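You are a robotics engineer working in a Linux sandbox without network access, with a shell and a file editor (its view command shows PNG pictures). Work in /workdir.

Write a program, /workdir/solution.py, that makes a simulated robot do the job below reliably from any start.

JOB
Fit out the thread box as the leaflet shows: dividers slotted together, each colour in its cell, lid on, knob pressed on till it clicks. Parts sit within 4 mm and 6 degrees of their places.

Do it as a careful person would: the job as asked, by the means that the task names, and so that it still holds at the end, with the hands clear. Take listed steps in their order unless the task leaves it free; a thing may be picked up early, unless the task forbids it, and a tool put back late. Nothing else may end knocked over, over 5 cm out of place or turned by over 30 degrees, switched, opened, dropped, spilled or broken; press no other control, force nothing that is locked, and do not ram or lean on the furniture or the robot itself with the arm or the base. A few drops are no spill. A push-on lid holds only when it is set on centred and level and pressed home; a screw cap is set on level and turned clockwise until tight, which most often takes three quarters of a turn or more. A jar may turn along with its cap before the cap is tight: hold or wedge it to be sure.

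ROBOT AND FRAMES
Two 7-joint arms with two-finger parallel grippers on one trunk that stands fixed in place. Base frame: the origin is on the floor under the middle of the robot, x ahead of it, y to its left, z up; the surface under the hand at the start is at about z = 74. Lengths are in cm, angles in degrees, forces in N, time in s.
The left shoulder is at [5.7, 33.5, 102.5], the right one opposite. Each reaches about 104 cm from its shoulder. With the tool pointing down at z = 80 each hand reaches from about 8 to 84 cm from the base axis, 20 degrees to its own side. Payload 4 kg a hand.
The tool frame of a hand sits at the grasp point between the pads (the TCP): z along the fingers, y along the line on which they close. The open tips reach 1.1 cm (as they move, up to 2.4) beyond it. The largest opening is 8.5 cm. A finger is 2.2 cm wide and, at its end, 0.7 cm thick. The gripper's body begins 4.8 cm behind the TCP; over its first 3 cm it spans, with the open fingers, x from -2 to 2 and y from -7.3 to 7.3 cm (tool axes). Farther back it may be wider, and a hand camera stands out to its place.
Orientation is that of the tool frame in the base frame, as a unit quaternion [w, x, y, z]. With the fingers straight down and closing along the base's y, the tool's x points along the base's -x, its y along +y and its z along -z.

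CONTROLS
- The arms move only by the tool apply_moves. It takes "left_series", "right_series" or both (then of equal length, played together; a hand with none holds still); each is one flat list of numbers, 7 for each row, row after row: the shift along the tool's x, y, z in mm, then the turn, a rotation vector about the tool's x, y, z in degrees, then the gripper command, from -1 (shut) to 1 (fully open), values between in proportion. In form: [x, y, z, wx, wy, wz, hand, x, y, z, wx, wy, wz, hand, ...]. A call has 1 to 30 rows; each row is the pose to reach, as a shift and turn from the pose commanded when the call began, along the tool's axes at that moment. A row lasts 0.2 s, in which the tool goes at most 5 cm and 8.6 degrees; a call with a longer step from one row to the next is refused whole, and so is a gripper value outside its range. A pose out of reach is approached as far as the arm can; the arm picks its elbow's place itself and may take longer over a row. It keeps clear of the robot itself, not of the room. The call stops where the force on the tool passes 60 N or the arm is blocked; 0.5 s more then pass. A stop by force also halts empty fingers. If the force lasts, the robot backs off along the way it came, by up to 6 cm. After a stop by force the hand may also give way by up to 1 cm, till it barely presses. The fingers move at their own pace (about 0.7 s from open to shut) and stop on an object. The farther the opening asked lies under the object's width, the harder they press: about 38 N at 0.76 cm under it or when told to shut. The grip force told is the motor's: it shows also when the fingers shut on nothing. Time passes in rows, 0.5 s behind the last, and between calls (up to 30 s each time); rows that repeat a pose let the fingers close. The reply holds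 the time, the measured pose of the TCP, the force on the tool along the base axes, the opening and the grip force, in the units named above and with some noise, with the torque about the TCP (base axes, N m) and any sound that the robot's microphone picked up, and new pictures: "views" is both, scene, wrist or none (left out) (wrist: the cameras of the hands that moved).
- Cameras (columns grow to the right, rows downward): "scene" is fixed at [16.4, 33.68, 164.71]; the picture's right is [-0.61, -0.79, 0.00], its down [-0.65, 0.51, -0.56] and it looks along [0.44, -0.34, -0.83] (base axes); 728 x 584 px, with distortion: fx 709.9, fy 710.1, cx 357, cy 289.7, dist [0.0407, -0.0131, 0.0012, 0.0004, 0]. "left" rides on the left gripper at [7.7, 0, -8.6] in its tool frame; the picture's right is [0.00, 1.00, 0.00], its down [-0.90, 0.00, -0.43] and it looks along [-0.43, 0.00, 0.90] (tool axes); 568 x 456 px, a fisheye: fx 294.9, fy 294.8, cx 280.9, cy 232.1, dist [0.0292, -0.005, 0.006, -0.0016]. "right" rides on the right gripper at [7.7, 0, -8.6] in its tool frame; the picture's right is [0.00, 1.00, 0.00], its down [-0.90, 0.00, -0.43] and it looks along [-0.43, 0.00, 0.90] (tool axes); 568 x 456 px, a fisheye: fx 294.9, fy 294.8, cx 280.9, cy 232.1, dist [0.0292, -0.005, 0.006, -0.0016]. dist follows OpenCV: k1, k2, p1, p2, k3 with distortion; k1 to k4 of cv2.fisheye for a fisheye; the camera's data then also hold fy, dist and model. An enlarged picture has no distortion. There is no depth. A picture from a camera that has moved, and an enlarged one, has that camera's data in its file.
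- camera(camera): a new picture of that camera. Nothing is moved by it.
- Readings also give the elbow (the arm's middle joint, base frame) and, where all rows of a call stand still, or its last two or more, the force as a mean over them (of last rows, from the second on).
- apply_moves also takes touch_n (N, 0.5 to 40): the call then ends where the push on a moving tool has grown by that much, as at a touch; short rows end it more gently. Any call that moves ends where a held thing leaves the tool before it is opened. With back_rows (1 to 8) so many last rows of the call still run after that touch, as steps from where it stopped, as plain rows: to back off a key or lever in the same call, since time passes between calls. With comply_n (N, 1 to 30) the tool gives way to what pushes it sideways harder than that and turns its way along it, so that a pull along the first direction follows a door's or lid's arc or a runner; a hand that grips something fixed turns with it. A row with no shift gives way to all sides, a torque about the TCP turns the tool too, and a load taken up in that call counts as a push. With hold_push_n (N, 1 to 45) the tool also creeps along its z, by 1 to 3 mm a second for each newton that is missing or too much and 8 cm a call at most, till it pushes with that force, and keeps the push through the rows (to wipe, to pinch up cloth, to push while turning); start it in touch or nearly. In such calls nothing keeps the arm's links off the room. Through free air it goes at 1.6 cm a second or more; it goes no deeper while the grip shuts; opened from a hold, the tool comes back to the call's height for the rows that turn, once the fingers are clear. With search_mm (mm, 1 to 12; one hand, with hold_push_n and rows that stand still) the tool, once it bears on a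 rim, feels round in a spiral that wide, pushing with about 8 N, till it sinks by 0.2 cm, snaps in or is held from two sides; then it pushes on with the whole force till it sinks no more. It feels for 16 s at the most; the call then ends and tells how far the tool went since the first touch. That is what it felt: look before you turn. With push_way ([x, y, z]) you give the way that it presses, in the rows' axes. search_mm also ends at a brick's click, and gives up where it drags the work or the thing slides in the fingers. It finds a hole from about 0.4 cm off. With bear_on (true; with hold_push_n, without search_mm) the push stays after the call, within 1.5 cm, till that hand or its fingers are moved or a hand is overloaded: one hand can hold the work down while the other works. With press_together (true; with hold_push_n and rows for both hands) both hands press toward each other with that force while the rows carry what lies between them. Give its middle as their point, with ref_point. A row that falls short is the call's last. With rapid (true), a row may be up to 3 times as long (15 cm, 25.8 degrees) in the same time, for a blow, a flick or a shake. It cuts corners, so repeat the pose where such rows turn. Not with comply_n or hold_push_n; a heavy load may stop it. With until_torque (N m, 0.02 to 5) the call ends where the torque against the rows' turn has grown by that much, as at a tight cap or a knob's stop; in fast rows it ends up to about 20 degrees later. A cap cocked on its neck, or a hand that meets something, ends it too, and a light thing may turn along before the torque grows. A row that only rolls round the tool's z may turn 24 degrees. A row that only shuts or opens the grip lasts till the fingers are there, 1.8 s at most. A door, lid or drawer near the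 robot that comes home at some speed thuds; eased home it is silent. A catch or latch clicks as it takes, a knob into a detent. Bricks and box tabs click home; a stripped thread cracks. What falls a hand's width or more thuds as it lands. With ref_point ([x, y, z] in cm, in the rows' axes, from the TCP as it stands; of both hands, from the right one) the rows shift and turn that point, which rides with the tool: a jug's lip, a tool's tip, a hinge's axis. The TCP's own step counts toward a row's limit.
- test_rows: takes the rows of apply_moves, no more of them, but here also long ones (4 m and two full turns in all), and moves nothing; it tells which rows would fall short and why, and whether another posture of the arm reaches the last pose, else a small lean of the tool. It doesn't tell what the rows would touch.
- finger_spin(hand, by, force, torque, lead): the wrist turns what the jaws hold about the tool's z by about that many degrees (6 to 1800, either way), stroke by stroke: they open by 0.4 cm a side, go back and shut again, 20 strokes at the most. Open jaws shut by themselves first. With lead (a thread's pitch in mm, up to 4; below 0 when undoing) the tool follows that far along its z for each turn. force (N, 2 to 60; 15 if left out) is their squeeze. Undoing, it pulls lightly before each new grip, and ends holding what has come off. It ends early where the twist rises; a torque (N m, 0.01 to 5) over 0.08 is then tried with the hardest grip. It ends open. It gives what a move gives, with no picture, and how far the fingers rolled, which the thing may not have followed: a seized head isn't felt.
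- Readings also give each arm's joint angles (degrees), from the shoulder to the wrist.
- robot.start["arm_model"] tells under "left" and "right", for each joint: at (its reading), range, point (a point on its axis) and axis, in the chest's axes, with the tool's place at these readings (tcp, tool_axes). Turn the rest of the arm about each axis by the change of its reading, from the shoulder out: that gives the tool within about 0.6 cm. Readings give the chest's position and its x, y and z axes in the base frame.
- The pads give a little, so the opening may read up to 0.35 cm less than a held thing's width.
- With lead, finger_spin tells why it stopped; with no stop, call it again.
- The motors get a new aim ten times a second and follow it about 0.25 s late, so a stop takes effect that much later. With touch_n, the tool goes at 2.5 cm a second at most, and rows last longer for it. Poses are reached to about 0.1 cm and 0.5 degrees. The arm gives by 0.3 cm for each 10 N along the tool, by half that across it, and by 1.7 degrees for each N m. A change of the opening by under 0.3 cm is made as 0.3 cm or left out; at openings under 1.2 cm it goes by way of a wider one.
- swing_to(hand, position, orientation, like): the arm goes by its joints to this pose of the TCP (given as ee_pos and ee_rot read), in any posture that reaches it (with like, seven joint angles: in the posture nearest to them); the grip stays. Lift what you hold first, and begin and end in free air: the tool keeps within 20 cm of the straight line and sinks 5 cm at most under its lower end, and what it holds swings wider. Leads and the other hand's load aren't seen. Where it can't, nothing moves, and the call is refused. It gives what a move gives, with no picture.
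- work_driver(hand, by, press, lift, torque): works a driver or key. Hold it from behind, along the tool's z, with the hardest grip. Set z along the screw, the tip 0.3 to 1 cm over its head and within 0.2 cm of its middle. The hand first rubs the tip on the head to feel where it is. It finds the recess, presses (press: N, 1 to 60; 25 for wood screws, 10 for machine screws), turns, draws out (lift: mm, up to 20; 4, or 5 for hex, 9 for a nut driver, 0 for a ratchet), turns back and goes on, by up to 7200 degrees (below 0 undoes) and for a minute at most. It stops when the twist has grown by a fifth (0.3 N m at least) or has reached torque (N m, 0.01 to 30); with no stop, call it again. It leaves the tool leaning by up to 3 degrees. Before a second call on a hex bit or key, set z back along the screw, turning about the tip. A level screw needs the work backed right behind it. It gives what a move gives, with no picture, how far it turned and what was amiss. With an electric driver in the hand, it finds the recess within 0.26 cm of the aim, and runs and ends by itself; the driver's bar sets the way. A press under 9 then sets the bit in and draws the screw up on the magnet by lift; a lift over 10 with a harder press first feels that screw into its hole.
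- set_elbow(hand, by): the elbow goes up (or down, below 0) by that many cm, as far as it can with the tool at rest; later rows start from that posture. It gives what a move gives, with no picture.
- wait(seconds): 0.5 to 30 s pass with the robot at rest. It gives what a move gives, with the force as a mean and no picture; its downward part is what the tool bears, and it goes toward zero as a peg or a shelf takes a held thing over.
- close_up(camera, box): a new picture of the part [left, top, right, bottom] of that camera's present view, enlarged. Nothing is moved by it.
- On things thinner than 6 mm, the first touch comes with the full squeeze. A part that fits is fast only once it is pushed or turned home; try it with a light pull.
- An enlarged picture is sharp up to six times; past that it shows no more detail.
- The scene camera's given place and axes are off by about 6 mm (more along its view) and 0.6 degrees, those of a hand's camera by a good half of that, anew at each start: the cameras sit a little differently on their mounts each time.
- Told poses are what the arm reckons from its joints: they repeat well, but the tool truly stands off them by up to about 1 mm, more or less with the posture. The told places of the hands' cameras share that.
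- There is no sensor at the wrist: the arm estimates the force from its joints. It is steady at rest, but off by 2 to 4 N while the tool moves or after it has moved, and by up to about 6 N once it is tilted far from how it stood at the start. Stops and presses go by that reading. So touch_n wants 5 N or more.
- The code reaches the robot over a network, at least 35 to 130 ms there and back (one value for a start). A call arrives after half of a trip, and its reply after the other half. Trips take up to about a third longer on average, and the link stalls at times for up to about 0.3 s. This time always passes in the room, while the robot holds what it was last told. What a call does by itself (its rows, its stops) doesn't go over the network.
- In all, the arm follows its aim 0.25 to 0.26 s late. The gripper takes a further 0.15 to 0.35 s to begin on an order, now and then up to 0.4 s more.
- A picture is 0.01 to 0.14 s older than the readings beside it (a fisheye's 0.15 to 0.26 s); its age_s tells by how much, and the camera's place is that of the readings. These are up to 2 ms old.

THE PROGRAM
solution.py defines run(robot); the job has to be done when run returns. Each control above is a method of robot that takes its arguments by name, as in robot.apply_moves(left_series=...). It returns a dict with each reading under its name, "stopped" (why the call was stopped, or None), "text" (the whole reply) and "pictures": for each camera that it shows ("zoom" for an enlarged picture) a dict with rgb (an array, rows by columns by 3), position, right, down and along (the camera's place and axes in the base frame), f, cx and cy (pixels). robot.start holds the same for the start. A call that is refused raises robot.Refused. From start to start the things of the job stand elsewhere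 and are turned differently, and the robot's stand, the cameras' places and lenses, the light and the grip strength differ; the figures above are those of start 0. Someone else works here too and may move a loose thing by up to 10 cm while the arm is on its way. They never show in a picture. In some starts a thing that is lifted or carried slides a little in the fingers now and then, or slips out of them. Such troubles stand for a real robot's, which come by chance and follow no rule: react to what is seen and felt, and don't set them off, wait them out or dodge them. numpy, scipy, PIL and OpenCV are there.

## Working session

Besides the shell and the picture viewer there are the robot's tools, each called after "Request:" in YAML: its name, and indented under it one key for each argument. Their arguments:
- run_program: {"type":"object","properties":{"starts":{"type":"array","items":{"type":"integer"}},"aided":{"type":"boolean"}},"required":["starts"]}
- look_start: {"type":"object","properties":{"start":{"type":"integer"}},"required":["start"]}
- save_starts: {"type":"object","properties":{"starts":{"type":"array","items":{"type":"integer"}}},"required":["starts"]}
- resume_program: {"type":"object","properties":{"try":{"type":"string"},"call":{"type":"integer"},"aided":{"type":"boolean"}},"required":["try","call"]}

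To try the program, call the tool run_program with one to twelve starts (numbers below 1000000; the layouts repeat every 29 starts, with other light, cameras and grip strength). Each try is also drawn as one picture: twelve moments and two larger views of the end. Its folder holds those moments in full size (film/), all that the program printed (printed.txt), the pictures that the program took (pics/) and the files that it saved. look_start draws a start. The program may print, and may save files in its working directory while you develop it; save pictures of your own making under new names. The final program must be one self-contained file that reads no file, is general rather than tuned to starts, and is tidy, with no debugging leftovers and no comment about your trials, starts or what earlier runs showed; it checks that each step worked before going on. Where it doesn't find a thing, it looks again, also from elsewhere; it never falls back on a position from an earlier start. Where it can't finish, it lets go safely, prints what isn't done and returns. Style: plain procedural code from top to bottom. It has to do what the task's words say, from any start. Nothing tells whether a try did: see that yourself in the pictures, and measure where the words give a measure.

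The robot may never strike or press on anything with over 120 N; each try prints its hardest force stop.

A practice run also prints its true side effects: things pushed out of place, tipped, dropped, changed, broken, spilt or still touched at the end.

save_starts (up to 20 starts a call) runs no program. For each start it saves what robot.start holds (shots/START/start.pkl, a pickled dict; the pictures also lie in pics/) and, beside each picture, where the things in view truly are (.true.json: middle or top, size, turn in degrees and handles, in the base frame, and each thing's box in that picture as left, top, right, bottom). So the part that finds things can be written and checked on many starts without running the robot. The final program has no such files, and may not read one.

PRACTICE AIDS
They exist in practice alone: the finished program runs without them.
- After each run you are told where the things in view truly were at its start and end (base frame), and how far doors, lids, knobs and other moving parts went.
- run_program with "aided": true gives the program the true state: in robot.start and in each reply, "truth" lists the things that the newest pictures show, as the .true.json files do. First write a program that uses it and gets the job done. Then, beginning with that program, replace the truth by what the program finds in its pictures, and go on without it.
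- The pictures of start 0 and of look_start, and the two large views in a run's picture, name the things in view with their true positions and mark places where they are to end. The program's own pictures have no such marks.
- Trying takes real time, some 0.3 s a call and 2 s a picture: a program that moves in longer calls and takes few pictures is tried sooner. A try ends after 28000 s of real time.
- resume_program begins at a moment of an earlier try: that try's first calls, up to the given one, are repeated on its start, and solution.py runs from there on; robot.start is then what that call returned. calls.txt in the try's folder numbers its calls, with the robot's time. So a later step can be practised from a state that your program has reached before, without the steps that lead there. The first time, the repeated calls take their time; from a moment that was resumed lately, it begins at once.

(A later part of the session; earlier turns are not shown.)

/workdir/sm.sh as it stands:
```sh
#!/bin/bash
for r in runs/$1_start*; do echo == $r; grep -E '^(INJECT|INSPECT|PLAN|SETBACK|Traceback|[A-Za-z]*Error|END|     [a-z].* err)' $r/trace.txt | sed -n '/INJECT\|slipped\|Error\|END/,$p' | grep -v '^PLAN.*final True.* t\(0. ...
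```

Request:
run_program:
  starts: [163,164,167,169,170,172]
  aided: true

```text
start 163: the program ran to its end; ended at 1186 s after 566 calls; force stops 0; side effects: none; picture: runs/023_start163/film.png
truly, at the start (base frame, cm): thread box middle [68.3, 3.2, 76.8], turned -88.0 degrees; slotted divider middle [69.9, 33.2, 76.4], turned -90.0 degrees; slotted divider middle [73.7, 33.2, 76.4], turned -90.0 degrees; slotted divider middle [77.5, 33.2, 76.4], turned -90.0 degrees; slotted divider middle [81.3, 33.2, 76.4], turned -90.0 degrees; red reel middle [54.2, 40.4, 77.5], turned 161.0 degrees; orange reel middle [65.0, 45.0, 77.5], turned -68.0 degrees; yellow reel middle [52.9, 16.8, 76.9], turned -88.0 degrees; green reel middle [55.8, -31.5, 77.5], turned -143.0 degrees; blue reel middle [62.2, 19.9, 77.5], turned -131.0 degrees; purple reel middle [54.5, -19.6, 77.5], turned -45.0 degrees; pink reel middle [65.3, 28.3, 77.5], turned 34.0 degrees; white reel middle [52.8, 28.1, 77.5], turned 151.0 degrees; black reel middle [64.6, 37.6, 77.5], turned -91.0 degrees; window lid middle [69.8, -26.3, 78.2], turned 86.0 degrees; lid knob middle [60.8, -12.0, 75.7], turned 68.0 degrees
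truly, at the end (base frame, cm): thread box middle [67.7, 3.8, 76.8], turned -89.0 degrees; slotted divider middle [70.3, 3.8, 77.8], turned -88.0 degrees; slotted divider middle [64.9, 3.6, 77.8], turned -89.0 degrees; slotted divider middle [67.7, 1.0, 77.8], turned -178.0 degrees; slotted divider middle [67.5, 6.4, 77.8], turned -177.0 degrees; red reel middle [72.9, 9.2, 78.9], turned 164.0 degrees; orange reel middle [73.0, 3.8, 78.9], turned -67.0 degrees; yellow reel middle [73.3, -1.5, 78.9], turned 97.0 degrees; green reel middle [67.5, 9.1, 78.9], turned -170.0 degrees; blue reel middle [67.7, 3.7, 78.9], turned -129.0 degrees; purple reel middle [67.8, -1.7, 78.9], turned -43.0 degrees; pink reel middle [62.2, 8.9, 78.9], turned 41.0 degrees; white reel middle [62.2, 3.7, 78.9], turned 154.0 degrees; black reel middle [62.4, -1.9, 78.9], turned -89.0 degrees; window lid middle [67.7, 3.8, 79.6], turned 92.0 degrees; lid knob middle [67.7, 3.8, 83.6], turned 71.0 degrees
Setback: the yellow slipped out of the fingers.
Setback: the green slipped out of the fingers.
Setback: the pink slipped out of the fingers.
The thread box is fitted out.

start 164: the program ran to its end; ended at 1713 s after 772 calls; force stops 0; side effects: none; picture: runs/023_start164/film.png
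truly, at the start (base frame, cm): thread box middle [72.0, -6.3, 76.8], turned -87.0 degrees; slotted divider middle [74.9, 23.2, 76.4], turned -90.0 degrees; slotted divider middle [78.7, 23.2, 76.4], turned -90.0 degrees; slotted divider middle [82.5, 23.2, 76.4], turned -90.0 degrees; slotted divider middle [86.3, 23.2, 76.4], turned -90.0 degrees; red reel middle [58.6, 26.3, 77.5], turned -44.0 degrees; orange reel middle [67.9, 28.6, 77.5], turned -127.0 degrees; yellow reel middle [69.7, 18.9, 77.5], turned 59.0 degrees; green reel middle [60.3, -37.3, 77.5], turned -109.0 degrees; blue reel middle [61.7, 11.7, 77.5], turned 156.0 degrees; purple reel middle [62.4, -22.9, 77.5], turned 160.0 degrees; pink reel middle [62.3, 18.4, 77.5], turned -57.0 degrees; white reel middle [52.3, 20.0, 75.7], turned -90.0 degrees; black reel middle [68.3, 12.7, 77.5], turned -107.0 degrees; window lid middle [77.7, -40.6, 78.2], turned 178.0 degrees; lid knob middle [61.9, -46.3, 75.7], turned 177.0 degrees
truly, at the end (base frame, cm): thread box middle [71.4, -5.8, 76.8], turned -87.0 degrees; slotted divider middle [74.1, -5.7, 77.8], turned -87.0 degrees; slotted divider middle [68.7, -6.0, 77.8], turned -87.0 degrees; slotted divider middle [71.6, -8.5, 77.8], turned 3.0 degrees; slotted divider middle [71.3, -3.2, 77.8], turned 3.0 degrees; red reel middle [76.4, -0.1, 78.9], turned -26.0 degrees; orange reel middle [76.8, -5.5, 78.9], turned -124.0 degrees; yellow reel middle [77.0, -10.9, 78.9], turned -43.0 degrees; green reel middle [71.2, -0.4, 78.9], turned -95.0 degrees; blue reel middle [71.5, -5.7, 78.9], turned 159.0 degrees; purple reel middle [71.7, -11.2, 78.9], turned 163.0 degrees; pink reel middle [65.7, -0.6, 78.9], turned 119.0 degrees; white reel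 middle [65.9, -6.1, 78.9], turned -134.0 degrees; black reel middle [66.3, -11.5, 78.9], turned -104.0 degrees; window lid middle [71.4, -5.7, 79.6], turned -177.0 degrees; lid knob middle [71.4, -5.7, 83.6], turned -180.0 degrees
Setback: the second upper divider slipped out of the fingers.
Setback: the yellow slipped out of the fingers.
Setback: the green slipped out of the fingers.
Setback: the pink slipped out of the fingers.
The thread box is fitted out.

start 167: the program ran to its end; ended at 1988 s after 866 calls; force stops 0; side effects: none; picture: runs/023_start167/film.png
truly, at the start (base frame, cm): thread box middle [69.9, -5.9, 76.8], turned -5.0 degrees; slotted divider middle [69.9, 23.2, 76.4], turned -90.0 degrees; slotted divider middle [73.7, 23.2, 76.4], turned -90.0 degrees; slotted divider middle [77.5, 23.2, 76.4], turned -90.0 degrees; slotted divider middle [81.3, 23.2, 76.4], turned -90.0 degrees; red reel middle [47.4, 23.9, 75.7], turned -86.0 degrees; orange reel middle [63.3, 33.2, 77.5], turned -90.0 degrees; yellow reel middle [57.0, 17.0, 77.5], turned 98.0 degrees; green reel middle [55.1, -33.7, 77.5], turned -143.0 degrees; blue reel middle [53.3, 9.5, 77.5], turned -135.0 degrees; purple reel middle [56.3, -22.8, 77.5], turned -90.0 degrees; pink reel middle [63.3, 19.9, 77.5], turned -90.0 degrees; white reel middle [63.0, 10.7, 77.5], turned 142.0 degrees; black reel middle [63.3, 26.6, 77.5], turned -90.0 degrees; window lid middle [72.2, -27.7, 78.2], turned 0.0 degrees; lid knob middle [59.6, -39.0, 75.7], turned -155.0 degrees
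truly, at the end (base frame, cm): 
Setback: the first lower divider slipped out of the fingers.
Setback: the first upper divider slipped out of the fingers.
Setback: the second upper divider slipped out of the fingers.
Setback: the red slipped out of the fingers.
Setback: the yellow slipped out of the fingers.
Setback: the green slipped out of the fingers.
Setback: the knob slipped out of the fingers.
The thread box is fitted out.

start 169: the program ran to its end; ended at 2523 s after 872 calls; force stops 0; side effects: none; picture: runs/023_start169/film.png
truly, at the start (base frame, cm): thread box middle [63.9, -1.4, 76.8], turned -85.0 degrees; slotted divider middle [64.9, 28.2, 76.4], turned -90.0 degrees; slotted divider middle [68.7, 28.2, 76.4], turned -90.0 degrees; slotted divider middle [72.5, 28.2, 76.4], turned -90.0 degrees; slotted divider middle [76.3, 28.2, 76.4], turned -90.0 degrees; red reel middle [50.8, 31.5, 77.5], turned -90.0 degrees; orange reel middle [52.2, 38.3, 77.5], turned 177.0 degrees; yellow reel middle [42.5, 38.0, 75.7], turned -93.0 degrees; green reel middle [49.5, -31.9, 77.5], turned -48.0 degrees; blue reel middle [47.9, 22.5, 77.5], turned -165.0 degrees; purple reel middle [50.9, -17.7, 77.5], turned 61.0 degrees; pink reel middle [54.3, 23.0, 77.5], turned -139.0 degrees; white reel middle [48.2, 12.5, 76.9], turned -118.0 degrees; black reel middle [58.3, 31.5, 77.5], turned -90.0 degrees; window lid middle [66.4, -35.7, 78.2], turned 89.0 degrees; lid knob middle [47.6, -42.1, 75.7], turned -25.0 degrees
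truly, at the end (base frame, cm): 
Setback: the second upper divider slipped out of the fingers.
Setback: no hand can get at the second upper divider.
Setback: no hand can get at the second upper divider.
Setback: no hand can get at the second upper divider.
Setback: no hand can get at the second upper divider.
Setback: no hand can get at the second upper divider.
Setback: no hand can get at the second upper divider.
Setback: no hand can get at the second upper divider.
Setback: no hand can get at the second upper divider.
Setback: no hand can get at the second upper divider.
Setback: no hand can get at the second upper divider.
Setback: no hand can get at the second upper divider.
Setback: no hand can get at the second upper divider.
Setback: no hand can get at the second upper divider.
Setback: no hand can get at the second upper divider.
Not done: second upper divider, red, orange, yellow, green, blue, purple, pink, white, black, lid, knob.

start 170: the program ran to its end; ended at 2001 s after 894 calls; force stops 0; side effects: none; picture: runs/023_start170/film.png
truly, at the start (base frame, cm): thread box middle [58.7, 1.4, 76.8], turned 173.0 degrees; slotted divider middle [64.9, 28.2, 76.4], turned -90.0 degrees; slotted divider middle [68.7, 28.2, 76.4], turned -90.0 degrees; slotted divider middle [72.5, 28.2, 76.4], turned -90.0 degrees; slotted divider middle [76.3, 28.2, 76.4], turned -90.0 degrees; red reel middle [50.8, 31.5, 77.5], turned -90.0 degrees; orange reel middle [54.8, 38.1, 77.5], turned 147.0 degrees; yellow reel middle [57.7, 16.1, 77.5], turned -149.0 degrees; green reel middle [52.3, -18.8, 77.5], turned -98.0 degrees; blue reel middle [48.4, 18.1, 77.5], turned 33.0 degrees; purple reel middle [48.8, -40.2, 77.5],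 turned 24.0 degrees; pink reel middle [59.9, 22.1, 77.5], turned -66.0 degrees; white reel middle [50.8, 24.9, 77.5], turned -90.0 degrees; black reel middle [42.9, 37.2, 75.7], turned 92.0 degrees; window lid middle [72.5, -34.8, 78.2], turned -112.0 degrees; lid knob middle [51.9, -29.2, 75.7], turned -80.0 degrees
truly, at the end (base frame, cm): 
Setback: the blue slipped out of the fingers.
Setback: the purple slipped out of the fingers.
Setback: the black slipped out of the fingers.
Setback: the lid slipped out of the fingers.
Setback: the blue is not to be seen.
Setback: the knob slipped out of the fingers.
The thread box is fitted out.

start 172: the program ran to its end; ended at 2647 s after 1128 calls; force stops 0; side effects: none; picture: runs/023_start172/film.png
truly, at the start (base frame, cm): thread box middle [61.2, 0.9, 76.8], turned -179.0 degrees; slotted divider middle [64.9, 28.2, 76.4], turned -90.0 degrees; slotted divider middle [68.7, 28.2, 76.4], turned -90.0 degrees; slotted divider middle [72.5, 28.2, 76.4], turned -90.0 degrees; slotted divider middle [76.3, 28.2, 76.4], turned -90.0 degrees; red reel middle [42.3, 31.2, 75.7], turned -93.0 degrees; orange reel middle [58.3, 38.2, 77.5], turned -90.0 degrees; yellow reel middle [48.8, 38.3, 77.5], turned -17.0 degrees; green reel middle [42.4, -40.1, 75.7], turned -90.0 degrees; blue reel middle [58.2, 14.9, 77.5], turned -164.0 degrees; purple reel middle [49.5, -17.1, 77.5], turned -179.0 degrees; pink reel middle [57.0, 23.2, 77.5], turned -91.0 degrees; white reel middle [49.7, 19.1, 77.5], turned -7.0 degrees; black reel middle [58.2, 29.7, 77.5], turned 111.0 degrees; window lid middle [68.1, -28.1, 78.2], turned -90.0 degrees; lid knob middle [54.7, -47.0, 75.1], turned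 -151.0 degrees
truly, at the end (base frame, cm): thread box middle [61.7, 1.0, 76.8], turned -179.0 degrees; slotted divider middle [61.8, -1.7, 77.8], turned -179.0 degrees; slotted divider middle [61.7, 3.7, 77.8], turned -179.0 degrees; slotted divider middle [59.1, 1.0, 77.8], turned -89.0 degrees; slotted divider middle [64.4, 1.0, 77.8], turned -89.0 degrees; red reel middle [67.3, -4.2, 78.9], turned -56.0 degrees; orange reel middle [61.9, -4.5, 78.9], turned -88.0 degrees; yellow reel middle [56.5, -4.5, 78.9], turned -15.0 degrees; green reel middle [67.2, 1.1, 78.9], turned 151.0 degrees; blue reel middle [61.9, 1.0, 78.9], turned -162.0 degrees; purple reel middle [56.4, 0.9, 78.9], turned -178.0 degrees; pink reel middle [67.2, 6.7, 78.9], turned 41.0 degrees; white reel middle [61.6, 6.5, 78.9], turned -6.0 degrees; black reel middle [56.1, 6.3, 78.9], turned 112.0 degrees; window lid middle [61.7, 0.9, 79.6], turned -88.0 degrees; lid knob middle [54.7, -47.0, 75.1], turned -151.0 degrees
Setback: the green slipped out of the fingers.
Setback: the pink slipped out of the fingers.
Setback: the pink is no longer where it was.
Setback: no hand can get at the knob.
Setback: no hand can get at the knob.
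Setback: no hand can get at the knob.
Setback: no hand can get at the knob.
Setback: no hand can get at the knob.
Setback: no hand can get at the knob.
Setback: no hand can get at the knob.
Setback: no hand can get at the knob.
Setback: no hand can get at the knob.
Setback: no hand can get at the knob.
Setback: no hand can get at the knob.
Setback: no hand can get at the knob.
Not done: knob.
```

```bash
cd /workdir; ./sm.sh 023 60 | grep -v '^INSPECT.*knob.* t0.0 ' | awk '!s[$0]++' | cut -c1-140 | head -90
```

```text
== runs/023_start163
INJECT yellow
 yellow [62.57 9.46 80.21] y89.1 t55.9 | err[-0.03 0.16 -0.09] y-77.0 t58 ev0.35
INSPECT 224 yellow [62.55 9.35 80.33] y89.0 t57.2 | err[-0.05 0.05 0.03] y-77.0 t58 ev0.41
PLAN yellow left cost 1.6 final False [62.55 9.35 80.33] y89.0 t57.2 | err[-0.05 0.05 0.03] y-77.0 t58
INJECT green
INSPECT 324 green [ 53.56 -43.62 75.76] y-50.0 t90.0 | err[ 0.06 -0.12 0.06] y38.0 t90 ev0.32
PLAN green right cost 3.3 final False [ 53.56 -43.62 75.76] y-50.0 t90.0 | err[ 0.06 -0.12 0.06] y38.0 t90
INJECT pink
PLAN lid right cost 2.2 final True [ 69.94 -26.35 78.29] y85.9 t0.5 | err[ 0.14 -0.05 0.09] y86.0 t0 OLD
END 1105 s 138 cpu
== runs/023_start164
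INJECT second upper
 white [52.29 19.92 75.75] y87.3 t90.0 | err[-0.01 -0.08 0.05] y-90.0 t91 ev0.31
 second upper [77.56 8.47 75.64] y139.4 t105.4 | err[-0.04 -0.13 0.04] y-41.0 t105 ev0.53
INSPECT 169 second upper [77.55 8.46 75.66] y139.4 t104.9 | err[-0.05 -0.14 0.06] y-41.0 t105 ev0.56
PLAN second upper left cost 4.4 final False [77.55 8.46 75.66] y139.4 t104.9 | err[-0.05 -0.14 0.06] y-41.0 t105
PLAN red left cost 2.5 final True [58.51 26.3 77.5 ] y0.0 t0.0
 white [52.31 19.92 75.75] y87.3 t90.0 | err[ 0.01 -0.08 0.05] y-90.0 t91 ev0.31
INSPECT 326 yellow [72.88 13.85 76.35] y-113.1 t90.0 | err[-0.02 -0.05 0.05] y67.0 t90 ev0.34
PLAN yellow left cost 1.7 final False [72.88 13.85 76.35] y-113.1 t90.0 | err[-0.02 -0.05 0.05] y67.0 t90
INSPECT 350 yellow [48. -6.06 75.77] y89.2 t90.0 | err[ 0.1 -0.06 0.07] y60.0 t90 ev0.42
PLAN yellow right cost 1.9 final False [48. -6.06 75.77] y89.2 t90.0 | err[ 0.1 -0.06 0.07] y60.0 t90
 white [52.31 19.93 75.75] y87.7 t90.0 | err[ 0.01 -0.07 0.05] y-90.0 t91 ev0.31
 white [52.3 19.93 75.75] y87.4 t90.0 | err[-0. -0.07 0.05] y-90.0 t91 ev0.31
 pink [65.1 6.33 76.01] y91.7 t83.8 | err[-0.1 0.03 0.01] y-2.0 t83 ev0.35
INSPECT 575 pink [65.16 6.35 76.09] y91.6 t80.8 | err[-0.04 0.05 0.09] y-2.0 t83 ev0.40
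PLAN pink left cost 1.9 final False [65.16 6.35 76.09] y91.6 t80.8 | err[-0.04 0.05 0.09] y-2.0 t83
INSPECT 622 white [52.34 19.93 75.74] y-112.8 t90.0 | err[ 0.04 -0.07 0.04] y-90.0 t91 ev0.39
PLAN white left cost 0.5 final False [52.34 19.93 75.74] y-112.8 t90.0 | err[ 0.04 -0.07 0.04] y-90.0 t91
INSPECT 649 white [51.98 25.98 75.74] y83.1 t90.0 | err[-0.02 -0.02 0.04] y-87.0 t91 ev0.38
PLAN white left cost 2.1 final False [51.98 25.98 75.74] y83.1 t90.0 | err[-0.02 -0.02 0.04] y-87.0 t91
PLAN knob right cost 1.0 final True [ 61.91 -46.44 75.7 ] y0.0 t0.0
END 1490 s 185 cpu
== runs/023_start167
INJECT first lower
 red [47.45 23.84 75.75] y-86.0 t90.0 | err[ 0.05 -0.06 0.05] y-86.0 t91 ev0.33
PLAN first lower left cost 1.0 final True [69.85 23.2 76.4 ] y89.7 t7.2 | err[-0.05 -0.1 0. ] y-90.0 t0
INJECT first upper
 red [47.43 23.82 75.75] y-86.4 t90.0 | err[ 0.03 -0.08 0.05] y-86.0 t91 ev0.33
 red [47.42 23.87 75.75] y-86.4 t90.0 | err[ 0.02 -0.03 0.05] y-86.0 t91 ev0.33
INSPECT 289 red [47.4 23.89 75.75] y-87.8 t90.0 | err[-0. -0.01 0.05] y-86.0 t91 ev0.39
PLAN red left cost 0.5 final False [47.4 23.89 75.75] y-87.8 t90.0 | err[-0. -0.01 0.05] y-86.0 t91
INJECT red
INSPECT 350 red [55.56 28.67 76.34] y115.4 t90.0 | err[ 0.06 -0.13 0.04] y-65.0 t90 ev0.34
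PLAN red left cost 3.4 final False [55.56 28.67 76.34] y115.4 t90.0 | err[ 0.06 -0.13 0.04] y-65.0 t90
PLAN lid right cost 1.4 final True [ 72.63 -27.78 78.27] y90.9 t0.5
INJECT knob
 knob [ 66.38 -30.62 75.67] y-180.0 t180.0 | err[-0.02 -0.02 -0.03] y-94.0 t180 ev0.42
INSPECT 744 knob [ 66.38 -30.6 75.67] y180.0 t180.0 | err[-0.02 -0. -0.03] y-94.0 t180 ev0.45
PLAN knob right cost 4.8 final False [ 66.38 -30.6 75.67] y180.0 t180.0 | err[-0.02 -0. -0.03] y-94.0 t180
INSPECT 769 knob [ 47.88 -29.98 75.2 ] y56.1 t90.0 | err[-0.02 0.02 0. ] y-171.0 t93 ev0.35
PLAN knob right cost 1.4 final False [ 47.88 -29.98 75.2 ] y56.1 t90.0 | err[-0.02 0.02 0. ] y-171.0 t93
INSPECT 796 knob [ 48.18 -29.88 75.1 ] y-89.9 t60.0 | err[-0.02 0.02 0. ] y127.0 t58 ev0.38
PLAN knob right cost 2.3 final False [ 48.18 -29.88 75.1 ] y-89.9 t60.0 | err[-0.02 0.02 0. ] y127.0 t58
END 1790 s 281 cpu
== runs/023_start169
INSPECT 164 second upper [73.88 26.66 75.65] y90.2 t118.8 ev0.43
PLAN none second upper
SETBACK no hand can get at the second upper
INSPECT 217 second upper [73.91 26.65 75.71] y90.1 t120.1 ev0.43
INSPECT 270 second upper [73.92 26.62 75.72] y90.0 t119.1 ev0.43
INSPECT 323 second upper [73.9 26.7 75.66] y90.2 t118.7 ev0.43
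INSPECT 377 second upper [73.91 26.66 75.71] y90.2 t119.6 ev0.46
INSPECT 430 second upper [73.89 26.63 75.77] y90.5 t119.4 ev0.44
INSPECT 483 second upper [73.89 26.72 75.73] y90.2 t119.5 ev0.47
INSPECT 535 second upper [73.89 26.63 75.73] y90.1 t119.2 ev0.45
INSPECT 591 second upper [73.89 26.65 75.75] y90.1 t119.2 ev0.46
INSPECT 644 second upper [73.92 26.67 75.72] y90.2 t118.9 ev0.44
INSPECT 696 second upper [73.87 26.67 75.69] y90.2 t119.4 ev0.42
INSPECT 749 second upper [73.93 26.64 75.69] y90.1 t118.6 ev0.43
INSPECT 804 second upper [73.91 26.63 75.75] y90.1 t119.4 ev0.43
INSPECT 856 second upper [73.89 26.64 75.74] y90.1 t119.6 ev0.43
END 2257 s 491 cpu
== runs/023_start170
INJECT blue
PLAN purple right cost 1.1 final True [ 48.9 -40.2 77.5] y0.0 t0.0
INJECT purple
INSPECT 402 black [42.97 37.16 75.76] y114.9 t90.0 | err[ 0.07 -0.04 0.06] y92.0 t90 ev0.33
PLAN black left cost 0.5 final False [42.97 37.16 75.76] y114.9 t90.0 | err[ 0.07 -0.04 0.06] y92.0 t90
INJECT black
INSPECT 463 black [49.38 22.99 76.35] y172.3 t90.0 | err[ 0.08 -0.11 0.05] y91.0 t90 ev0.33
PLAN black left cost 2.3 final False [49.38 22.99 76.35] y172.3 t90.0 | err[ 0.08 -0.11 0.05] y91.0 t90
PLAN lid right cost 1.0 final True [ 72.59 -34.86 78.3 ] y68.4 t0.2 | err[ 0.09 -0.06 0.1 ] y-112.0 t0 OLD
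INJECT lid
SETBACK the blue is not to be seen
 knob [ 51.71 -32.41 75.79] y168.8 t90.0 | err[ 0.01 -0.01 -0.01] y20.0 t93 ev0.20
PLAN lid right cost 0.9 final True [ 56.13 -20.94 78.27] y80.9 t0.4
INSPECT 737 knob [ 51.73 -32.46 75.81] y170.2 t90.0 | err[ 0.03 -0.06 0.01] y20.0 t93 ev0.29
PLAN knob right cost 3.7 final False [ 51.73 -32.46 75.81] y170.2 t90.0 | err[ 0.03 -0.06 0.01] y20.0 t93
```

```bash
cd /workdir; ls; wc -l src/*.py solution.py; cat inject.txt; cat mk.sh sm.sh tr.sh
```

```text
__pycache__
cal.pkl
cal_116.pkl
cal_122.pkl
dv.py
e1.py
e2.py
ed.py
inject.txt
leaf.py
lib0.py
lv.py
m0.pkl
m1.py
m2.py
m3.py
m4.py
m5.py
m6.py
mk.sh
mont.py
mv.py
ortho.py
p1.py
pics
runs
s1.txt
s2.txt
shots
sim.py
sm.sh
solution.py
src
src_old
src_v2
src_v3
src_v4
src_v5
start0
tab.py
tr.sh
v1.py
v10.py
v2.py
v3.py
v4.py
v5.py
v6.py
v7.py
v8.py
v9.py
view
vt.py
w1.py
w10.py
w11.py
w12.py
w13.py
w2.py
w3.py
w4.py
w5.py
w6.py
w7.py
w8.py
w9.py
    94 src/a_base.py
   171 src/b_motion.py
   188 src/c_shapes.py
   206 src/d_vision.py
    93 src/dev_log.py
   295 src/e_find.py
   200 src/f_plan.py
   266 src/g_look.py
   314 src/h_job.py
    46 src/t_geom.py
    42 src/t_mech.py
    28 src/t_mech2.py
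    23 src/t_mech3.py
    17 src/t_survey.py
  1827 solution.py
  3810 total
dict(drop=ORDER,rows=(6,18),setbacks=14,p=.35,seed=1)
#!/bin/bash
cd /workdir; cat src/a_base.py src/b_motion.py src/c_shapes.py src/d_vision.py src/e_find.py src/f_plan.py src/g_look.py src/h_job.py > solution.py
[ "$1" = final ] || cat src/dev_log.py >> solution.py
python3 -m pyflakes solution.py 2>/dev/null | grep -v redefinition; python3 -m py_compile solution.py; wc -l solution.py
#!/bin/bash
for r in runs/$1_start*; do echo == $r; grep -E '^(INJECT|INSPECT|PLAN|SETBACK|Traceback|[A-Za-z]*Error|END|     [a-z].* err)' $r/trace.txt | sed -n '/INJECT\|slipped\|Error\|END/,$p' | grep -v '^PLAN.*final True.* t\(0.0\|180.0\) ' | awk '/^INJECT/{i=1;print;next} /slipped/&&i{i=0;next} {print}' | sed -E 's/ divider//g; s/; wall.*//; s/ from [a-z ]*/ /; s/ +/ /g' | grep -v "^ [a-z]* .* t90.0 .*t90 ev0.[23]" | cut -c1-150 | awk '!s[substr($0,1,24)]++ || /INJECT|SETB|PLAN/' | head -${2:-20}; done
#!/bin/bash
R=${1:-$(ls -d runs/* | tail -1)}
grep -v '^#[0-9]* camera\|^#[0-9]* close_up' $R/trace.txt | sed 's/; the commanded pose[^;]*\(got\|one\)//; s/<run//; s/stopped in row \([0-9]*\) ([a-z]* hand): the force on the tool changed by as much as was asked/TOUCH\1/; s/ {}//'
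```

```bash
cd /workdir; cat src/a_base.py src/b_motion.py src/c_shapes.py
```

```text
"""Fit out the thread box: dividers, nine reels, lid and knob, in the leaflet's order.

Lengths are in cm and angles in degrees; poses are 4 x 4 matrices in the base frame.
Things are found by fitting the edges of their known shapes to hand-camera pictures.
"""
import contextlib
import functools
import itertools

import cv2
import numpy as np
from scipy.optimize import linear_sum_assignment
from scipy.spatial.transform import Rotation

X, Y, Z = np.eye(3)
SIDE = {"left": 1, "right": -1}
TABLE, BOARD = 74.0, 0.6                       # height of the table, thickness of the parts boards
UPPER_ARM, FOREARM, WRIST = 42.1, 31.4, 30.95
OTHER = {"left": "right", "right": "left"}
NEAREST_WALL = -49                             # a wall stands along the table's right edge; its y till that has been seen
SWIVELS = np.arange(-45.0, 46, 5)              # of the elbow, outward from its highest place

state = {}                                     # robot, newest readings, camera mounts, known things


class Setback(Exception):
    """A step went otherwise than planned: the things have to be looked at anew."""


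# ---------------------------------------------------------------- geometry

def turn(vector):
    return Rotation.from_rotvec(np.asarray(vector, float), degrees=True).as_matrix()


def turn_vector(R):
    return Rotation.from_matrix(R).as_rotvec(degrees=True)


def frame(p=(0, 0, 0), R=np.eye(3)):
    T = np.eye(4)
    T[:3, :3], T[:3, 3] = R, p
    return T


def inverse(T):
    return frame(-T[:3, :3].T @ T[:3, 3], T[:3, :3].T)


def carry(T, points):
    return np.asarray(points, float) @ T[:3, :3].T + T[:3, 3]


def nudged(T, step):
    """T shifted and turned along its own axes by the six numbers of step."""
    return T @ frame(step[:3], turn(step[3:]))


def shifted(T, by):
    return frame(T[:3, 3] + by, T[:3, :3])


def unit(v):
    return v / (np.linalg.norm(v, axis=-1, keepdims=True) + 1e-12)


def wrap(angle, period=360.0):
    return (angle + period / 2) % period - period / 2


def heading(v):
    return np.degrees(np.arctan2(v[1], v[0]))


def angle_between(a, b):
    return np.degrees(np.arccos(np.clip(np.sum(unit(a) * unit(b), -1), -1, 1)))


def angle_about(a, b, axis):
    return np.degrees(np.arctan2(np.sum(np.cross(a, b) * axis, -1), np.sum(a * b, -1)))


def grid(*ranges):
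    return np.array(list(itertools.product(*ranges)), float)


def aim(yaw, pitch=0.0, roll=0.0):
    """Fingers down with the camera toward yaw; a positive pitch swings them toward the camera's side."""
    return turn(Z * yaw) @ np.diag([1.0, -1, -1]) @ turn(X * roll) @ turn(Y * pitch)


LENS = frame((7.7, 0, -8.6), np.array([[0, 1, 0], [-0.9028, 0, -0.43], [-0.43, 0, 0.9028]]).T)   # camera in the tool frame
MOUNT_PLAY = np.array([0.3, 0.3, 0.4, 0.4, 0.4, 0.4])


# ---------------------------------------------------------------- arms

def call(name, **arguments):
    reply = getattr(state["robot"], name)(**arguments)
    state["reply"] = {**state["reply"], **reply}
    state["heard"] += reply["text"].partition("heard:")[2]
    if state["load"]:
        state["load"]["thing"]["pose"] = tool(state["load"]["hand"]) @ state["load"]["hold"]
    return reply


def tool(hand):
    w, x, y, z = state["reply"][hand + "_ee_rot"]
    return frame(state["reply"][hand + "_ee_pos"], Rotation.from_quat([x, y, z, w]).as_matrix())


def gap(hand):
    return state["reply"][hand + "_finger_gap"]


def joints(hand):
    return np.array(state["reply"][hand + "_joint angles"])


def wrist_of(T):
    return T[:3, 3] - WRIST * T[:3, 2]


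def postures(hand, T):
    """For each swivel: the joint angles that give the tool pose T, and the elbow's place."""
    side, span = SIDE[hand], wrist_of(T) - state["shoulder"][hand]
    along, reach = unit(span), min(np.linalg.norm(span), UPPER_ARM + FOREARM - 0.1)
    up = unit(Z - along[2] * along)
    foot = (UPPER_ARM ** 2 - FOREARM ** 2 + reach ** 2) / (2 * reach)
    out = np.outer(np.cos(np.radians(SWIVELS)), up) + np.outer(np.sin(np.radians(SWIVELS)), side * np.cross(up, along))
    elbow = foot * along + np.sqrt(UPPER_ARM ** 2 - foot ** 2) * out
    upper, fore = unit(elbow), unit(span - elbow)
    axis2, axis4 = unit(np.cross(Z, upper)), unit(np.cross(upper, fore))
    axis6 = unit(np.cross(fore, T[:3, 2]))
    axis6 *= np.where(angle_between(axis6, axis4) > 120, -1, 1)[:, None]
    q = np.stack([-side * np.degrees(np.arctan2(upper[:, 1], upper[:, 0])), angle_between(upper, Z),
                  side * angle_about(axis2, axis4, upper), angle_between(upper, fore),
                  side * angle_about(axis4, axis6, fore), angle_about(fore, T[:3, 2], axis6),
                  side * angle_about(axis6, -T[:3, 1], T[:3, 2])], 1)
    return q, state["shoulder"][hand] + elbow


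def posture(hand, T):
    """The easiest joint angles that give the tool pose T, and their strain (inf: out of reach, or too near the wall)."""
    wrist = wrist_of(T)
    if not 31 < np.linalg.norm(wrist - state["shoulder"][hand]) < UPPER_ARM + FOREARM - 0.9 or wrist[1] < state["wall"] + 9.5:
        return None, np.inf
    q, elbows = postures(hand, T)
    room = elbows[:, 1] - state["wall"]
    strain = ((SWIVELS - 5) / 45) ** 2 + (np.maximum(abs(q) - [90, 90, 90, 120, 70, 95, 115], 0) ** 2).sum(1) / 900
    strain += (np.maximum(45 - q[:, 3], 0) / 20) ** 2 + np.clip((30 - q[:, 5]) / 15, 0, 2) ** 2 + (np.maximum(20 - room, 0) / 8) ** 2
    strain[(abs(q) > [150, 110, 150, 138, 150, 110, 158]).any(1) | (room < 11.5) | (abs(SWIVELS) > 35)] = np.inf
    return q[strain.argmin()], strain.min()


def arm_at(hand, q):
    """The tool's pose at these joint angles, and a point on each joint's axis with its direction."""
    model, T, points, axes = state["robot"].start["arm_model"][hand], frame(state["robot"].start["chest position"]), [], []
    for point, axis, angle in zip(np.array(model["point"]), np.array(model["axis"]), q - model["at"]):
        points.append(carry(T, point))
        axes.append(T[:3, :3] @ axis)
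        R = turn(axis * angle)
        T = T @ frame(point - R @ point, R)
    return T @ frame(model["tcp"], np.transpose(model["tool_axes"])), np.array(points), np.array(axes)


def leeways(hand, q, poses):
    """The arm follows rows with the least turning of its joints: how far from trouble it is at each (under 0: in trouble)."""
    found = []
    for goal in poses:
        for share in (0.5, 1):
            T, points, axes = arm_at(hand, q)
            slopes = np.hstack([np.cross(axes, T[:3, 3] - points) / 100, axes])
            error = np.r_[(goal - T)[:3, 3] / 100, np.radians(turn_vector(goal[:3, :3] @ T[:3, :3].T))]
            q = q + share * np.degrees(slopes @ np.linalg.solve(slopes.T @ slopes + 1e-5 * np.eye(6), error))
        shoulder, elbow, wrist = points[1::2]
        swivel = angle_between(np.cross(elbow - shoulder, wrist - shoulder), np.cross(Z, wrist - shoulder))
        found.append(min((([168, 120, 168, 143, 135, 114, 168] - abs(q)) / 15).min(), (50 - swivel) / 20, (elbow[1] - state["wall"] - 10) / 5))
    return np.array(found)


def outlook(hand, q, poses):
    """How many of the poses the arm can follow from these joint angles, and its least leeway on them."""
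    leeway = leeways(hand, q, [tool(hand), *poses])
    count = int(np.argmax(np.append(leeway[1:], -99) < min(leeway[0] - 0.1, 0)))
    return count, round(min(leeway[:count + 1].min(), 0.6), 1)


def swing(hand, goal, like):
    """Carry the hand through free air by its joints, into a posture like that one."""
    x, y, z, w = Rotation.from_matrix(goal[:3, :3]).as_quat()
    with contextlib.suppress(state["robot"].Refused):
        return call("swing_to", hand=hand, position=goal[:3, 3].tolist(), orientation=[float(v) for v in (w, x, y, z)],
                    like=like.tolist())["stopped"]


def steer_elbow(hand, poses):
    """If need be, swivel the elbow to where the arm can follow the poses farthest. Returns how many it can follow."""
    here, q = tool(hand), joints(hand)
    now = outlook(hand, q, poses)
    if now[0] < len(poses):
        options, elbows = postures(hand, here)
        at = np.linalg.norm(elbows - state["reply"][hand + "_elbow"], axis=1).argmin()
        near = [i for i in range(0, len(options), 2) if abs(options[i] - q)[4] < 100]
        best, _, to = max([(now, 0, at)] + [(outlook(hand, options[i], poses), -abs(i - at), i) for i in near])
        for i in np.rint(np.linspace(at, to, -(-abs(to - at) // 3) + 1)[1:]).astype(int):
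            swing(hand, here, options[i])
        now = outlook(hand, joints(hand), poses)
    return now[0]


def lean_and_yaw(hand, T):
    """The tool's lean off the vertical and its yaw, counted without a jump over the wrist's whole range."""
    lean = unit(np.cross(-Z, T[:3, 2])) * angle_between(-Z, T[:3, 2])
    outward = heading(wrist_of(T) - state["shoulder"][hand])
    return lean, outward + wrap(heading(turn(-lean) @ T[:3, 0]) - outward)


def send(hand, poses, **options):
    start = inverse(tool(hand))
    command = float(np.clip(state["opening"][hand] / 4.25 - 1, -1, 1))
    rows = []
    for T in poses:
        step = start @ T
        rows += [*(10 * step[:3, 3]), *turn_vector(step[:3, :3]), command]
    return call("apply_moves", **{hand + "_series": [float(v) for v in rows]}, **options)["stopped"]


def way_to(hand, goal, step):
    """Poses that lead straight to the pose goal, easing in and out."""
    start = tool(hand)
    (lean, yaw), (end_lean, end_yaw) = lean_and_yaw(hand, start), lean_and_yaw(hand, goal)
    way, tip, twist = goal[:3, 3] - start[:3, 3], end_lean - lean, end_yaw - yaw
    count = int(1.25 * max(np.linalg.norm(way) / step, (abs(twist) + np.linalg.norm(tip)) / 7.5)) + 1
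    shares = np.arange(1, count + 1) / count
    shares -= 0.04 * np.sin(2 * np.pi * shares)
    return [frame(start[:3, 3] + s * way, turn(lean + s * tip) @ aim(yaw + s * twist)) for s in shares]


def move(hand, goal, step=4.0, **options):
    """Go straight to the pose goal. Returns why the move was stopped, or None."""
    poses = way_to(hand, goal, step)
    for first in range(0, len(poses), 30):
        stopped = send(hand, poses[first:first + 30], **options)
        if stopped:
            return stopped
    return None


def set_opening(hand, opening):
    state["opening"][hand] = opening
    here = tool(hand)
    return send(hand, [here] * 4)


def start_state(robot):
    model = robot.start["arm_model"]
    chest = np.array(robot.start["chest position"])
    state.clear()
    state.update(robot=robot, reply=robot.start, things={}, done=[], load=None, heard="",
                 wall=NEAREST_WALL, shunned=[], last_seen={}, front_known=False, contents_checked=False,
                 opening={hand: 8.5 for hand in SIDE}, mount={hand: np.eye(4) for hand in SIDE},
                 lens={hand: lens_of(robot.start["pictures"][hand]) for hand in SIDE},
                 wood={hand: np.array([0.12, -0.19, 0]) for hand in SIDE},
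                 shoulder={hand: chest + model[hand]["point"][1] for hand in SIDE})


# ---------------------------------------------------------------- shapes
# A solid is (pose, half sizes, is_drum); an edge sample is a point followed by the edge's direction.

def block(middle, half):
    return frame(middle), np.array(half, float), False


def drum(radius, low, high):
    return frame((0, 0, (low + high) / 2)), np.array([radius, radius, (high - low) / 2]), True


def link(a, b, half_width, half_thickness):
    a, b = np.array(a, float), np.array(b, float)
    along = unit(b - a)
    axes = np.stack([X, np.cross(along, X), along], 1)
    return frame((a + b) / 2, axes), np.array([half_width, half_thickness, np.linalg.norm(b - a) / 2 + 0.6]), False


def placed(solids, T):
    return [(T @ pose, half, is_drum) for pose, half, is_drum in solids]


def all_round(solid):
    return [copy for quarter in range(4) for copy in placed([solid], frame(R=turn(Z * 90 * quarter)))]


def line(a, b, spacing=0.4):
    a, b = np.array(a, float), np.array(b, float)
    count = max(1, round(np.linalg.norm(b - a) / spacing))
    shares = (np.arange(count)[:, None] + 0.5) / count
    return np.hstack([a + shares * (b - a), np.tile(unit(b - a), (count, 1))])


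def path(corners, spacing=0.4):
    return np.vstack([line(a, b, spacing) for a, b in zip(corners, corners[1:])])


def oblong(x, y, z, spacing=0.6):
    return path([(x, y, z), (-x, y, z), (-x, -y, z), (x, -y, z), (x, y, z)], spacing)


def circle(radius, z, count=32):
    a = np.linspace(0, 2 * np.pi, count, endpoint=False)
    return np.stack([radius * np.cos(a), radius * np.sin(a), z + 0 * a, -np.sin(a), np.cos(a), 0 * a], 1)


def mirrored(edges, *axes):
    for axis in axes:
        edges = np.vstack([edges, edges * np.tile(1 - 2 * axis, 2)])
    return edges


def guide_edges():
    ribs = [path([(7.9, 2.7 + s * 0.65, 5.45), (7.3, 2.7 + s * 0.65, 5.45), (7.3, 2.7 + s * 0.65, 2.2)], 0.3) for s in (1, -1)]
    slots = [line((7.3, 2.7 + s * 0.24, 4.8), (7.3, 2.7 + s * 0.24, 2.2), 0.3) for s in (1, -1)]
    return mirrored(np.vstack(ribs + slots), X, Y)


def slot_edges():
    corners = [(2.15, 1.8), (2.46, 1.3), (2.46, 0), (2.94, 0), (2.94, 1.3), (3.25, 1.8)]
    return mirrored(path([(x, 0.2, z) for x, z in corners], 0.25), X, Y)


def divider_edges():
    rim = np.vstack([line((0, 0.2, 1.8), (2.1, 0.2, 1.8), 0.5), line((3.3, 0.2, 1.8), (7.5, 0.2, 1.8), 0.5),
                     line((0, 0.2, -1.8), (2.1, 0.2, -1.8), 0.5), line((3.3, 0.2, -1.8), (7.5, 0.2, -1.8), 0.5),
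                     line((7.8, 0.2, -1.5), (7.8, 0.2, 1.5), 0.25)])
    ends = mirrored(line((7.75, -0.2, 1.6), (7.75, 0.2, 1.6), 0.1), X, Z)
    backs = line((2.3, 0.2, -1.8), (3.1, 0.2, -1.8), 0.2)
    return np.vstack([mirrored(np.vstack([rim, backs]), X, Y), ends, slot_edges()])


# The box and the lid have their origin under the middle, the other things in it.
# "barrels" are round sides, whose outline depends on where they are seen from.
SHAPES = {
    "box": dict(
        solids=[block((0, 0, 1), (9.5, 9.5, 1))] + all_round(block((8.12, 0, 3.6), (0.22, 8.34, 1.6)))
        + all_round(block((8, 0, 5.4), (0.1, 8.1, 0.2))),
        edges=np.vstack([oblong(7.9, 7.9, 5.6), oblong(8.34, 8.34, 5.2), oblong(7.9, 7.9, 2.03), oblong(8.36, 8.36, 2.03),
                         oblong(9.5, 9.5, 2), guide_edges()]),
        barrels=[]),
    "lid": dict(
        solids=all_round(block((8.8, 0, 3.2), (0.2, 9, 3.2))) + all_round(block((8.3, 0, 6.3), (0.7, 9, 0.12)))
        + [drum(0.9, 6.3, 6.5), drum(0.25, 6.5, 7.2)],
        edges=np.vstack([oblong(9, 9, 6.44), oblong(7.6, 7.6, 6.44), oblong(9, 9, 0), circle(0.9, 6.5)]),
        barrels=[]),
    "divider": dict(solids=[block((0, 0, 0), (7.8, 0.2, 1.8))], edges=divider_edges(), barrels=[]),
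    "reel": dict(
        solids=[drum(1.6, -2.9, 2.9), drum(1.75, 2.6, 2.85), drum(1.75, -2.85, -2.6)],
        edges=mirrored(np.vstack([circle(1.42, 2.9, 40), circle(1.73, 2.8, 24), circle(1.67, 2.6, 24)]), Z),
        barrels=[(1.6, -2.4, 2.4)]),
    "knob": dict(
        solids=[drum(1.13, -0.12, 1.03), drum(0.65, -1.1, -0.12)],
        edges=np.vstack([circle(1.14, 1.02), circle(1.16, -0.1), circle(0.65, -1.1, 16), circle(0.22, -1.1, 12)]),
        barrels=[(1.2, 0.0, 0.9), (0.65, -1.05, -0.15)]),
}


def solids_of(things):
    return [solid for thing in things for solid in placed(SHAPES[thing["kind"]]["solids"], thing["pose"])]


def bulk_of(things):
    """Their solids, with what lies under the lid's window."""
    things = list(things)
    return solids_of(things) + [solid for thing in things if thing["kind"] == "lid"
                                for solid in placed([block((0, 0, 3.2), (8.6, 8.6, 3.2))], thing["pose"])]


def edges_of(thing, eye):
    """Edge samples of a thing in the base frame, for a camera at eye."""
    shape, pose = SHAPES[thing["kind"]], thing["pose"]
    eye = carry(inverse(pose), eye)
    if thing["kind"] == "divider" and abs(unit(eye)[1]) < 0.11:      # edge on, only its flutes show
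        return shape["edges"][:0]
    parts = [shape["edges"]]
    for radius, low, high in shape["barrels"]:
        spread = np.arccos(min(radius / np.hypot(eye[0], eye[1]), 1))
        for a in np.arctan2(eye[1], eye[0]) + np.array([spread, -spread]):
            foot = radius * np.array([np.cos(a), np.sin(a), 0])
            parts.append(line(foot + low * Z, foot + high * Z, 0.25))
    edges = np.vstack(parts)
    return np.hstack([carry(pose, edges[:, :3]), edges[:, 3:] @ pose[:3, :3].T])


def tip_reach(opening):
    """How far the fingertips stand beyond the TCP."""
    return 0.94 * np.sqrt(5.7 ** 2 - (opening / 2 - 0.5) ** 2) - 2.93


def finger_solids(opening):
    tip, half = tip_reach(opening), opening / 2
    solids = [block((0, 0, -6), (2, 3, 1.3))]
    for s in (1, -1):
        solids += [block((0, s * (half + 0.35), tip - 1.88), (1.1, 0.35, 1.88)),
                   block((0, s * (half + 1.05), tip - 2.6), (0.73, 0.35, 1.95)),
                   link((0, s * 1.3, -8), (0, s * (half + 0.8), tip - 4.8), 2.0, 0.7),
                   link((0, s * (half + 1), tip - 4.9), (0, s * (half + 2.7), tip - 5.1), 0.75, 0.6),
                   link((0, s * (half + 2.7), tip - 5.1), (0, s * (6.1 + 0.08 * opening), -6.6 - 0.28 * opening), 0.75, 0.65)]
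    return solids


def hand_solids(opening):
    return finger_solids(opening) + [drum(4.1, -16, -7), drum(4.3, -34, -16), block((-4.4, 0, -10.4), (1.3, 2, 2.2)),
                                     block((8.2, 0, -10.4), (1.9, 1.5, 1.3)), block((5.7, 0, -15), (2.4, 4.8, 2.8))]


@functools.lru_cache(None)
def hand_points(opening):
    """Points on the hand's surface, in the tool frame."""
    found = []
    for pose, half, is_drum in hand_solids(opening):
        points = grid(*(np.linspace(-h, h, int(2 * h / np.clip(half.max() / 3, 0.6, 2)) + 2) for h in half))
        points = points[(abs(points) > half - 1e-6).any(1)]
        if is_drum:
            points[:, :2] = unit(points[:, :2]) * abs(points[:, :2]).max(1, keepdims=True)
        found.append(carry(pose, points))
    return np.vstack(found)


def in_solids(solids, points):
    """The points in each solid's own frame, with the solids' half sizes and which of them are drums."""
    poses, halves, drums = (np.array(column) for column in zip(*solids))
    return (points - poses[:, None, :3, 3]) @ poses[:, :3, :3], halves[:, None], drums


def distance_to(solids, points):
    """Signed distance from each point to the nearest solid."""
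    out, halves, drums = in_solids(solids, points)
    out = abs(out)
    out[drums, :, 0], out[drums, :, 1] = np.hypot(out[drums, :, 0], out[drums, :, 1]), -9
    out -= halves
    return (np.linalg.norm(np.maximum(out, 0), axis=-1) + np.minimum(out.max(-1), 0)).min(0)


def hidden(solids, eye, points, margin):
    """Which points the solids, grown by margin, hide from the eye."""
    start, halves, drums = in_solids(solids, points)
    way, halves = in_solids(solids, eye[None])[0] - start, halves + margin
    with np.errstate(all="ignore"):
        near, far = -halves / abs(way) - start / way, halves / abs(way) - start / way
        a, d = start[drums, :, :2], way[drums, :, :2]
        dd, ad = (d * d).sum(-1), (a * d).sum(-1)
        root = np.sqrt(ad ** 2 - dd * ((a * a).sum(-1) - halves[drums, :, 0] ** 2))
        near[drums, :, :2], far[drums, :, :2] = ((-ad - root) / dd)[..., None], ((root - ad) / dd)[..., None]
        return (np.maximum(near.max(-1), 0) < np.minimum(far.min(-1), 1)).any(0)
```

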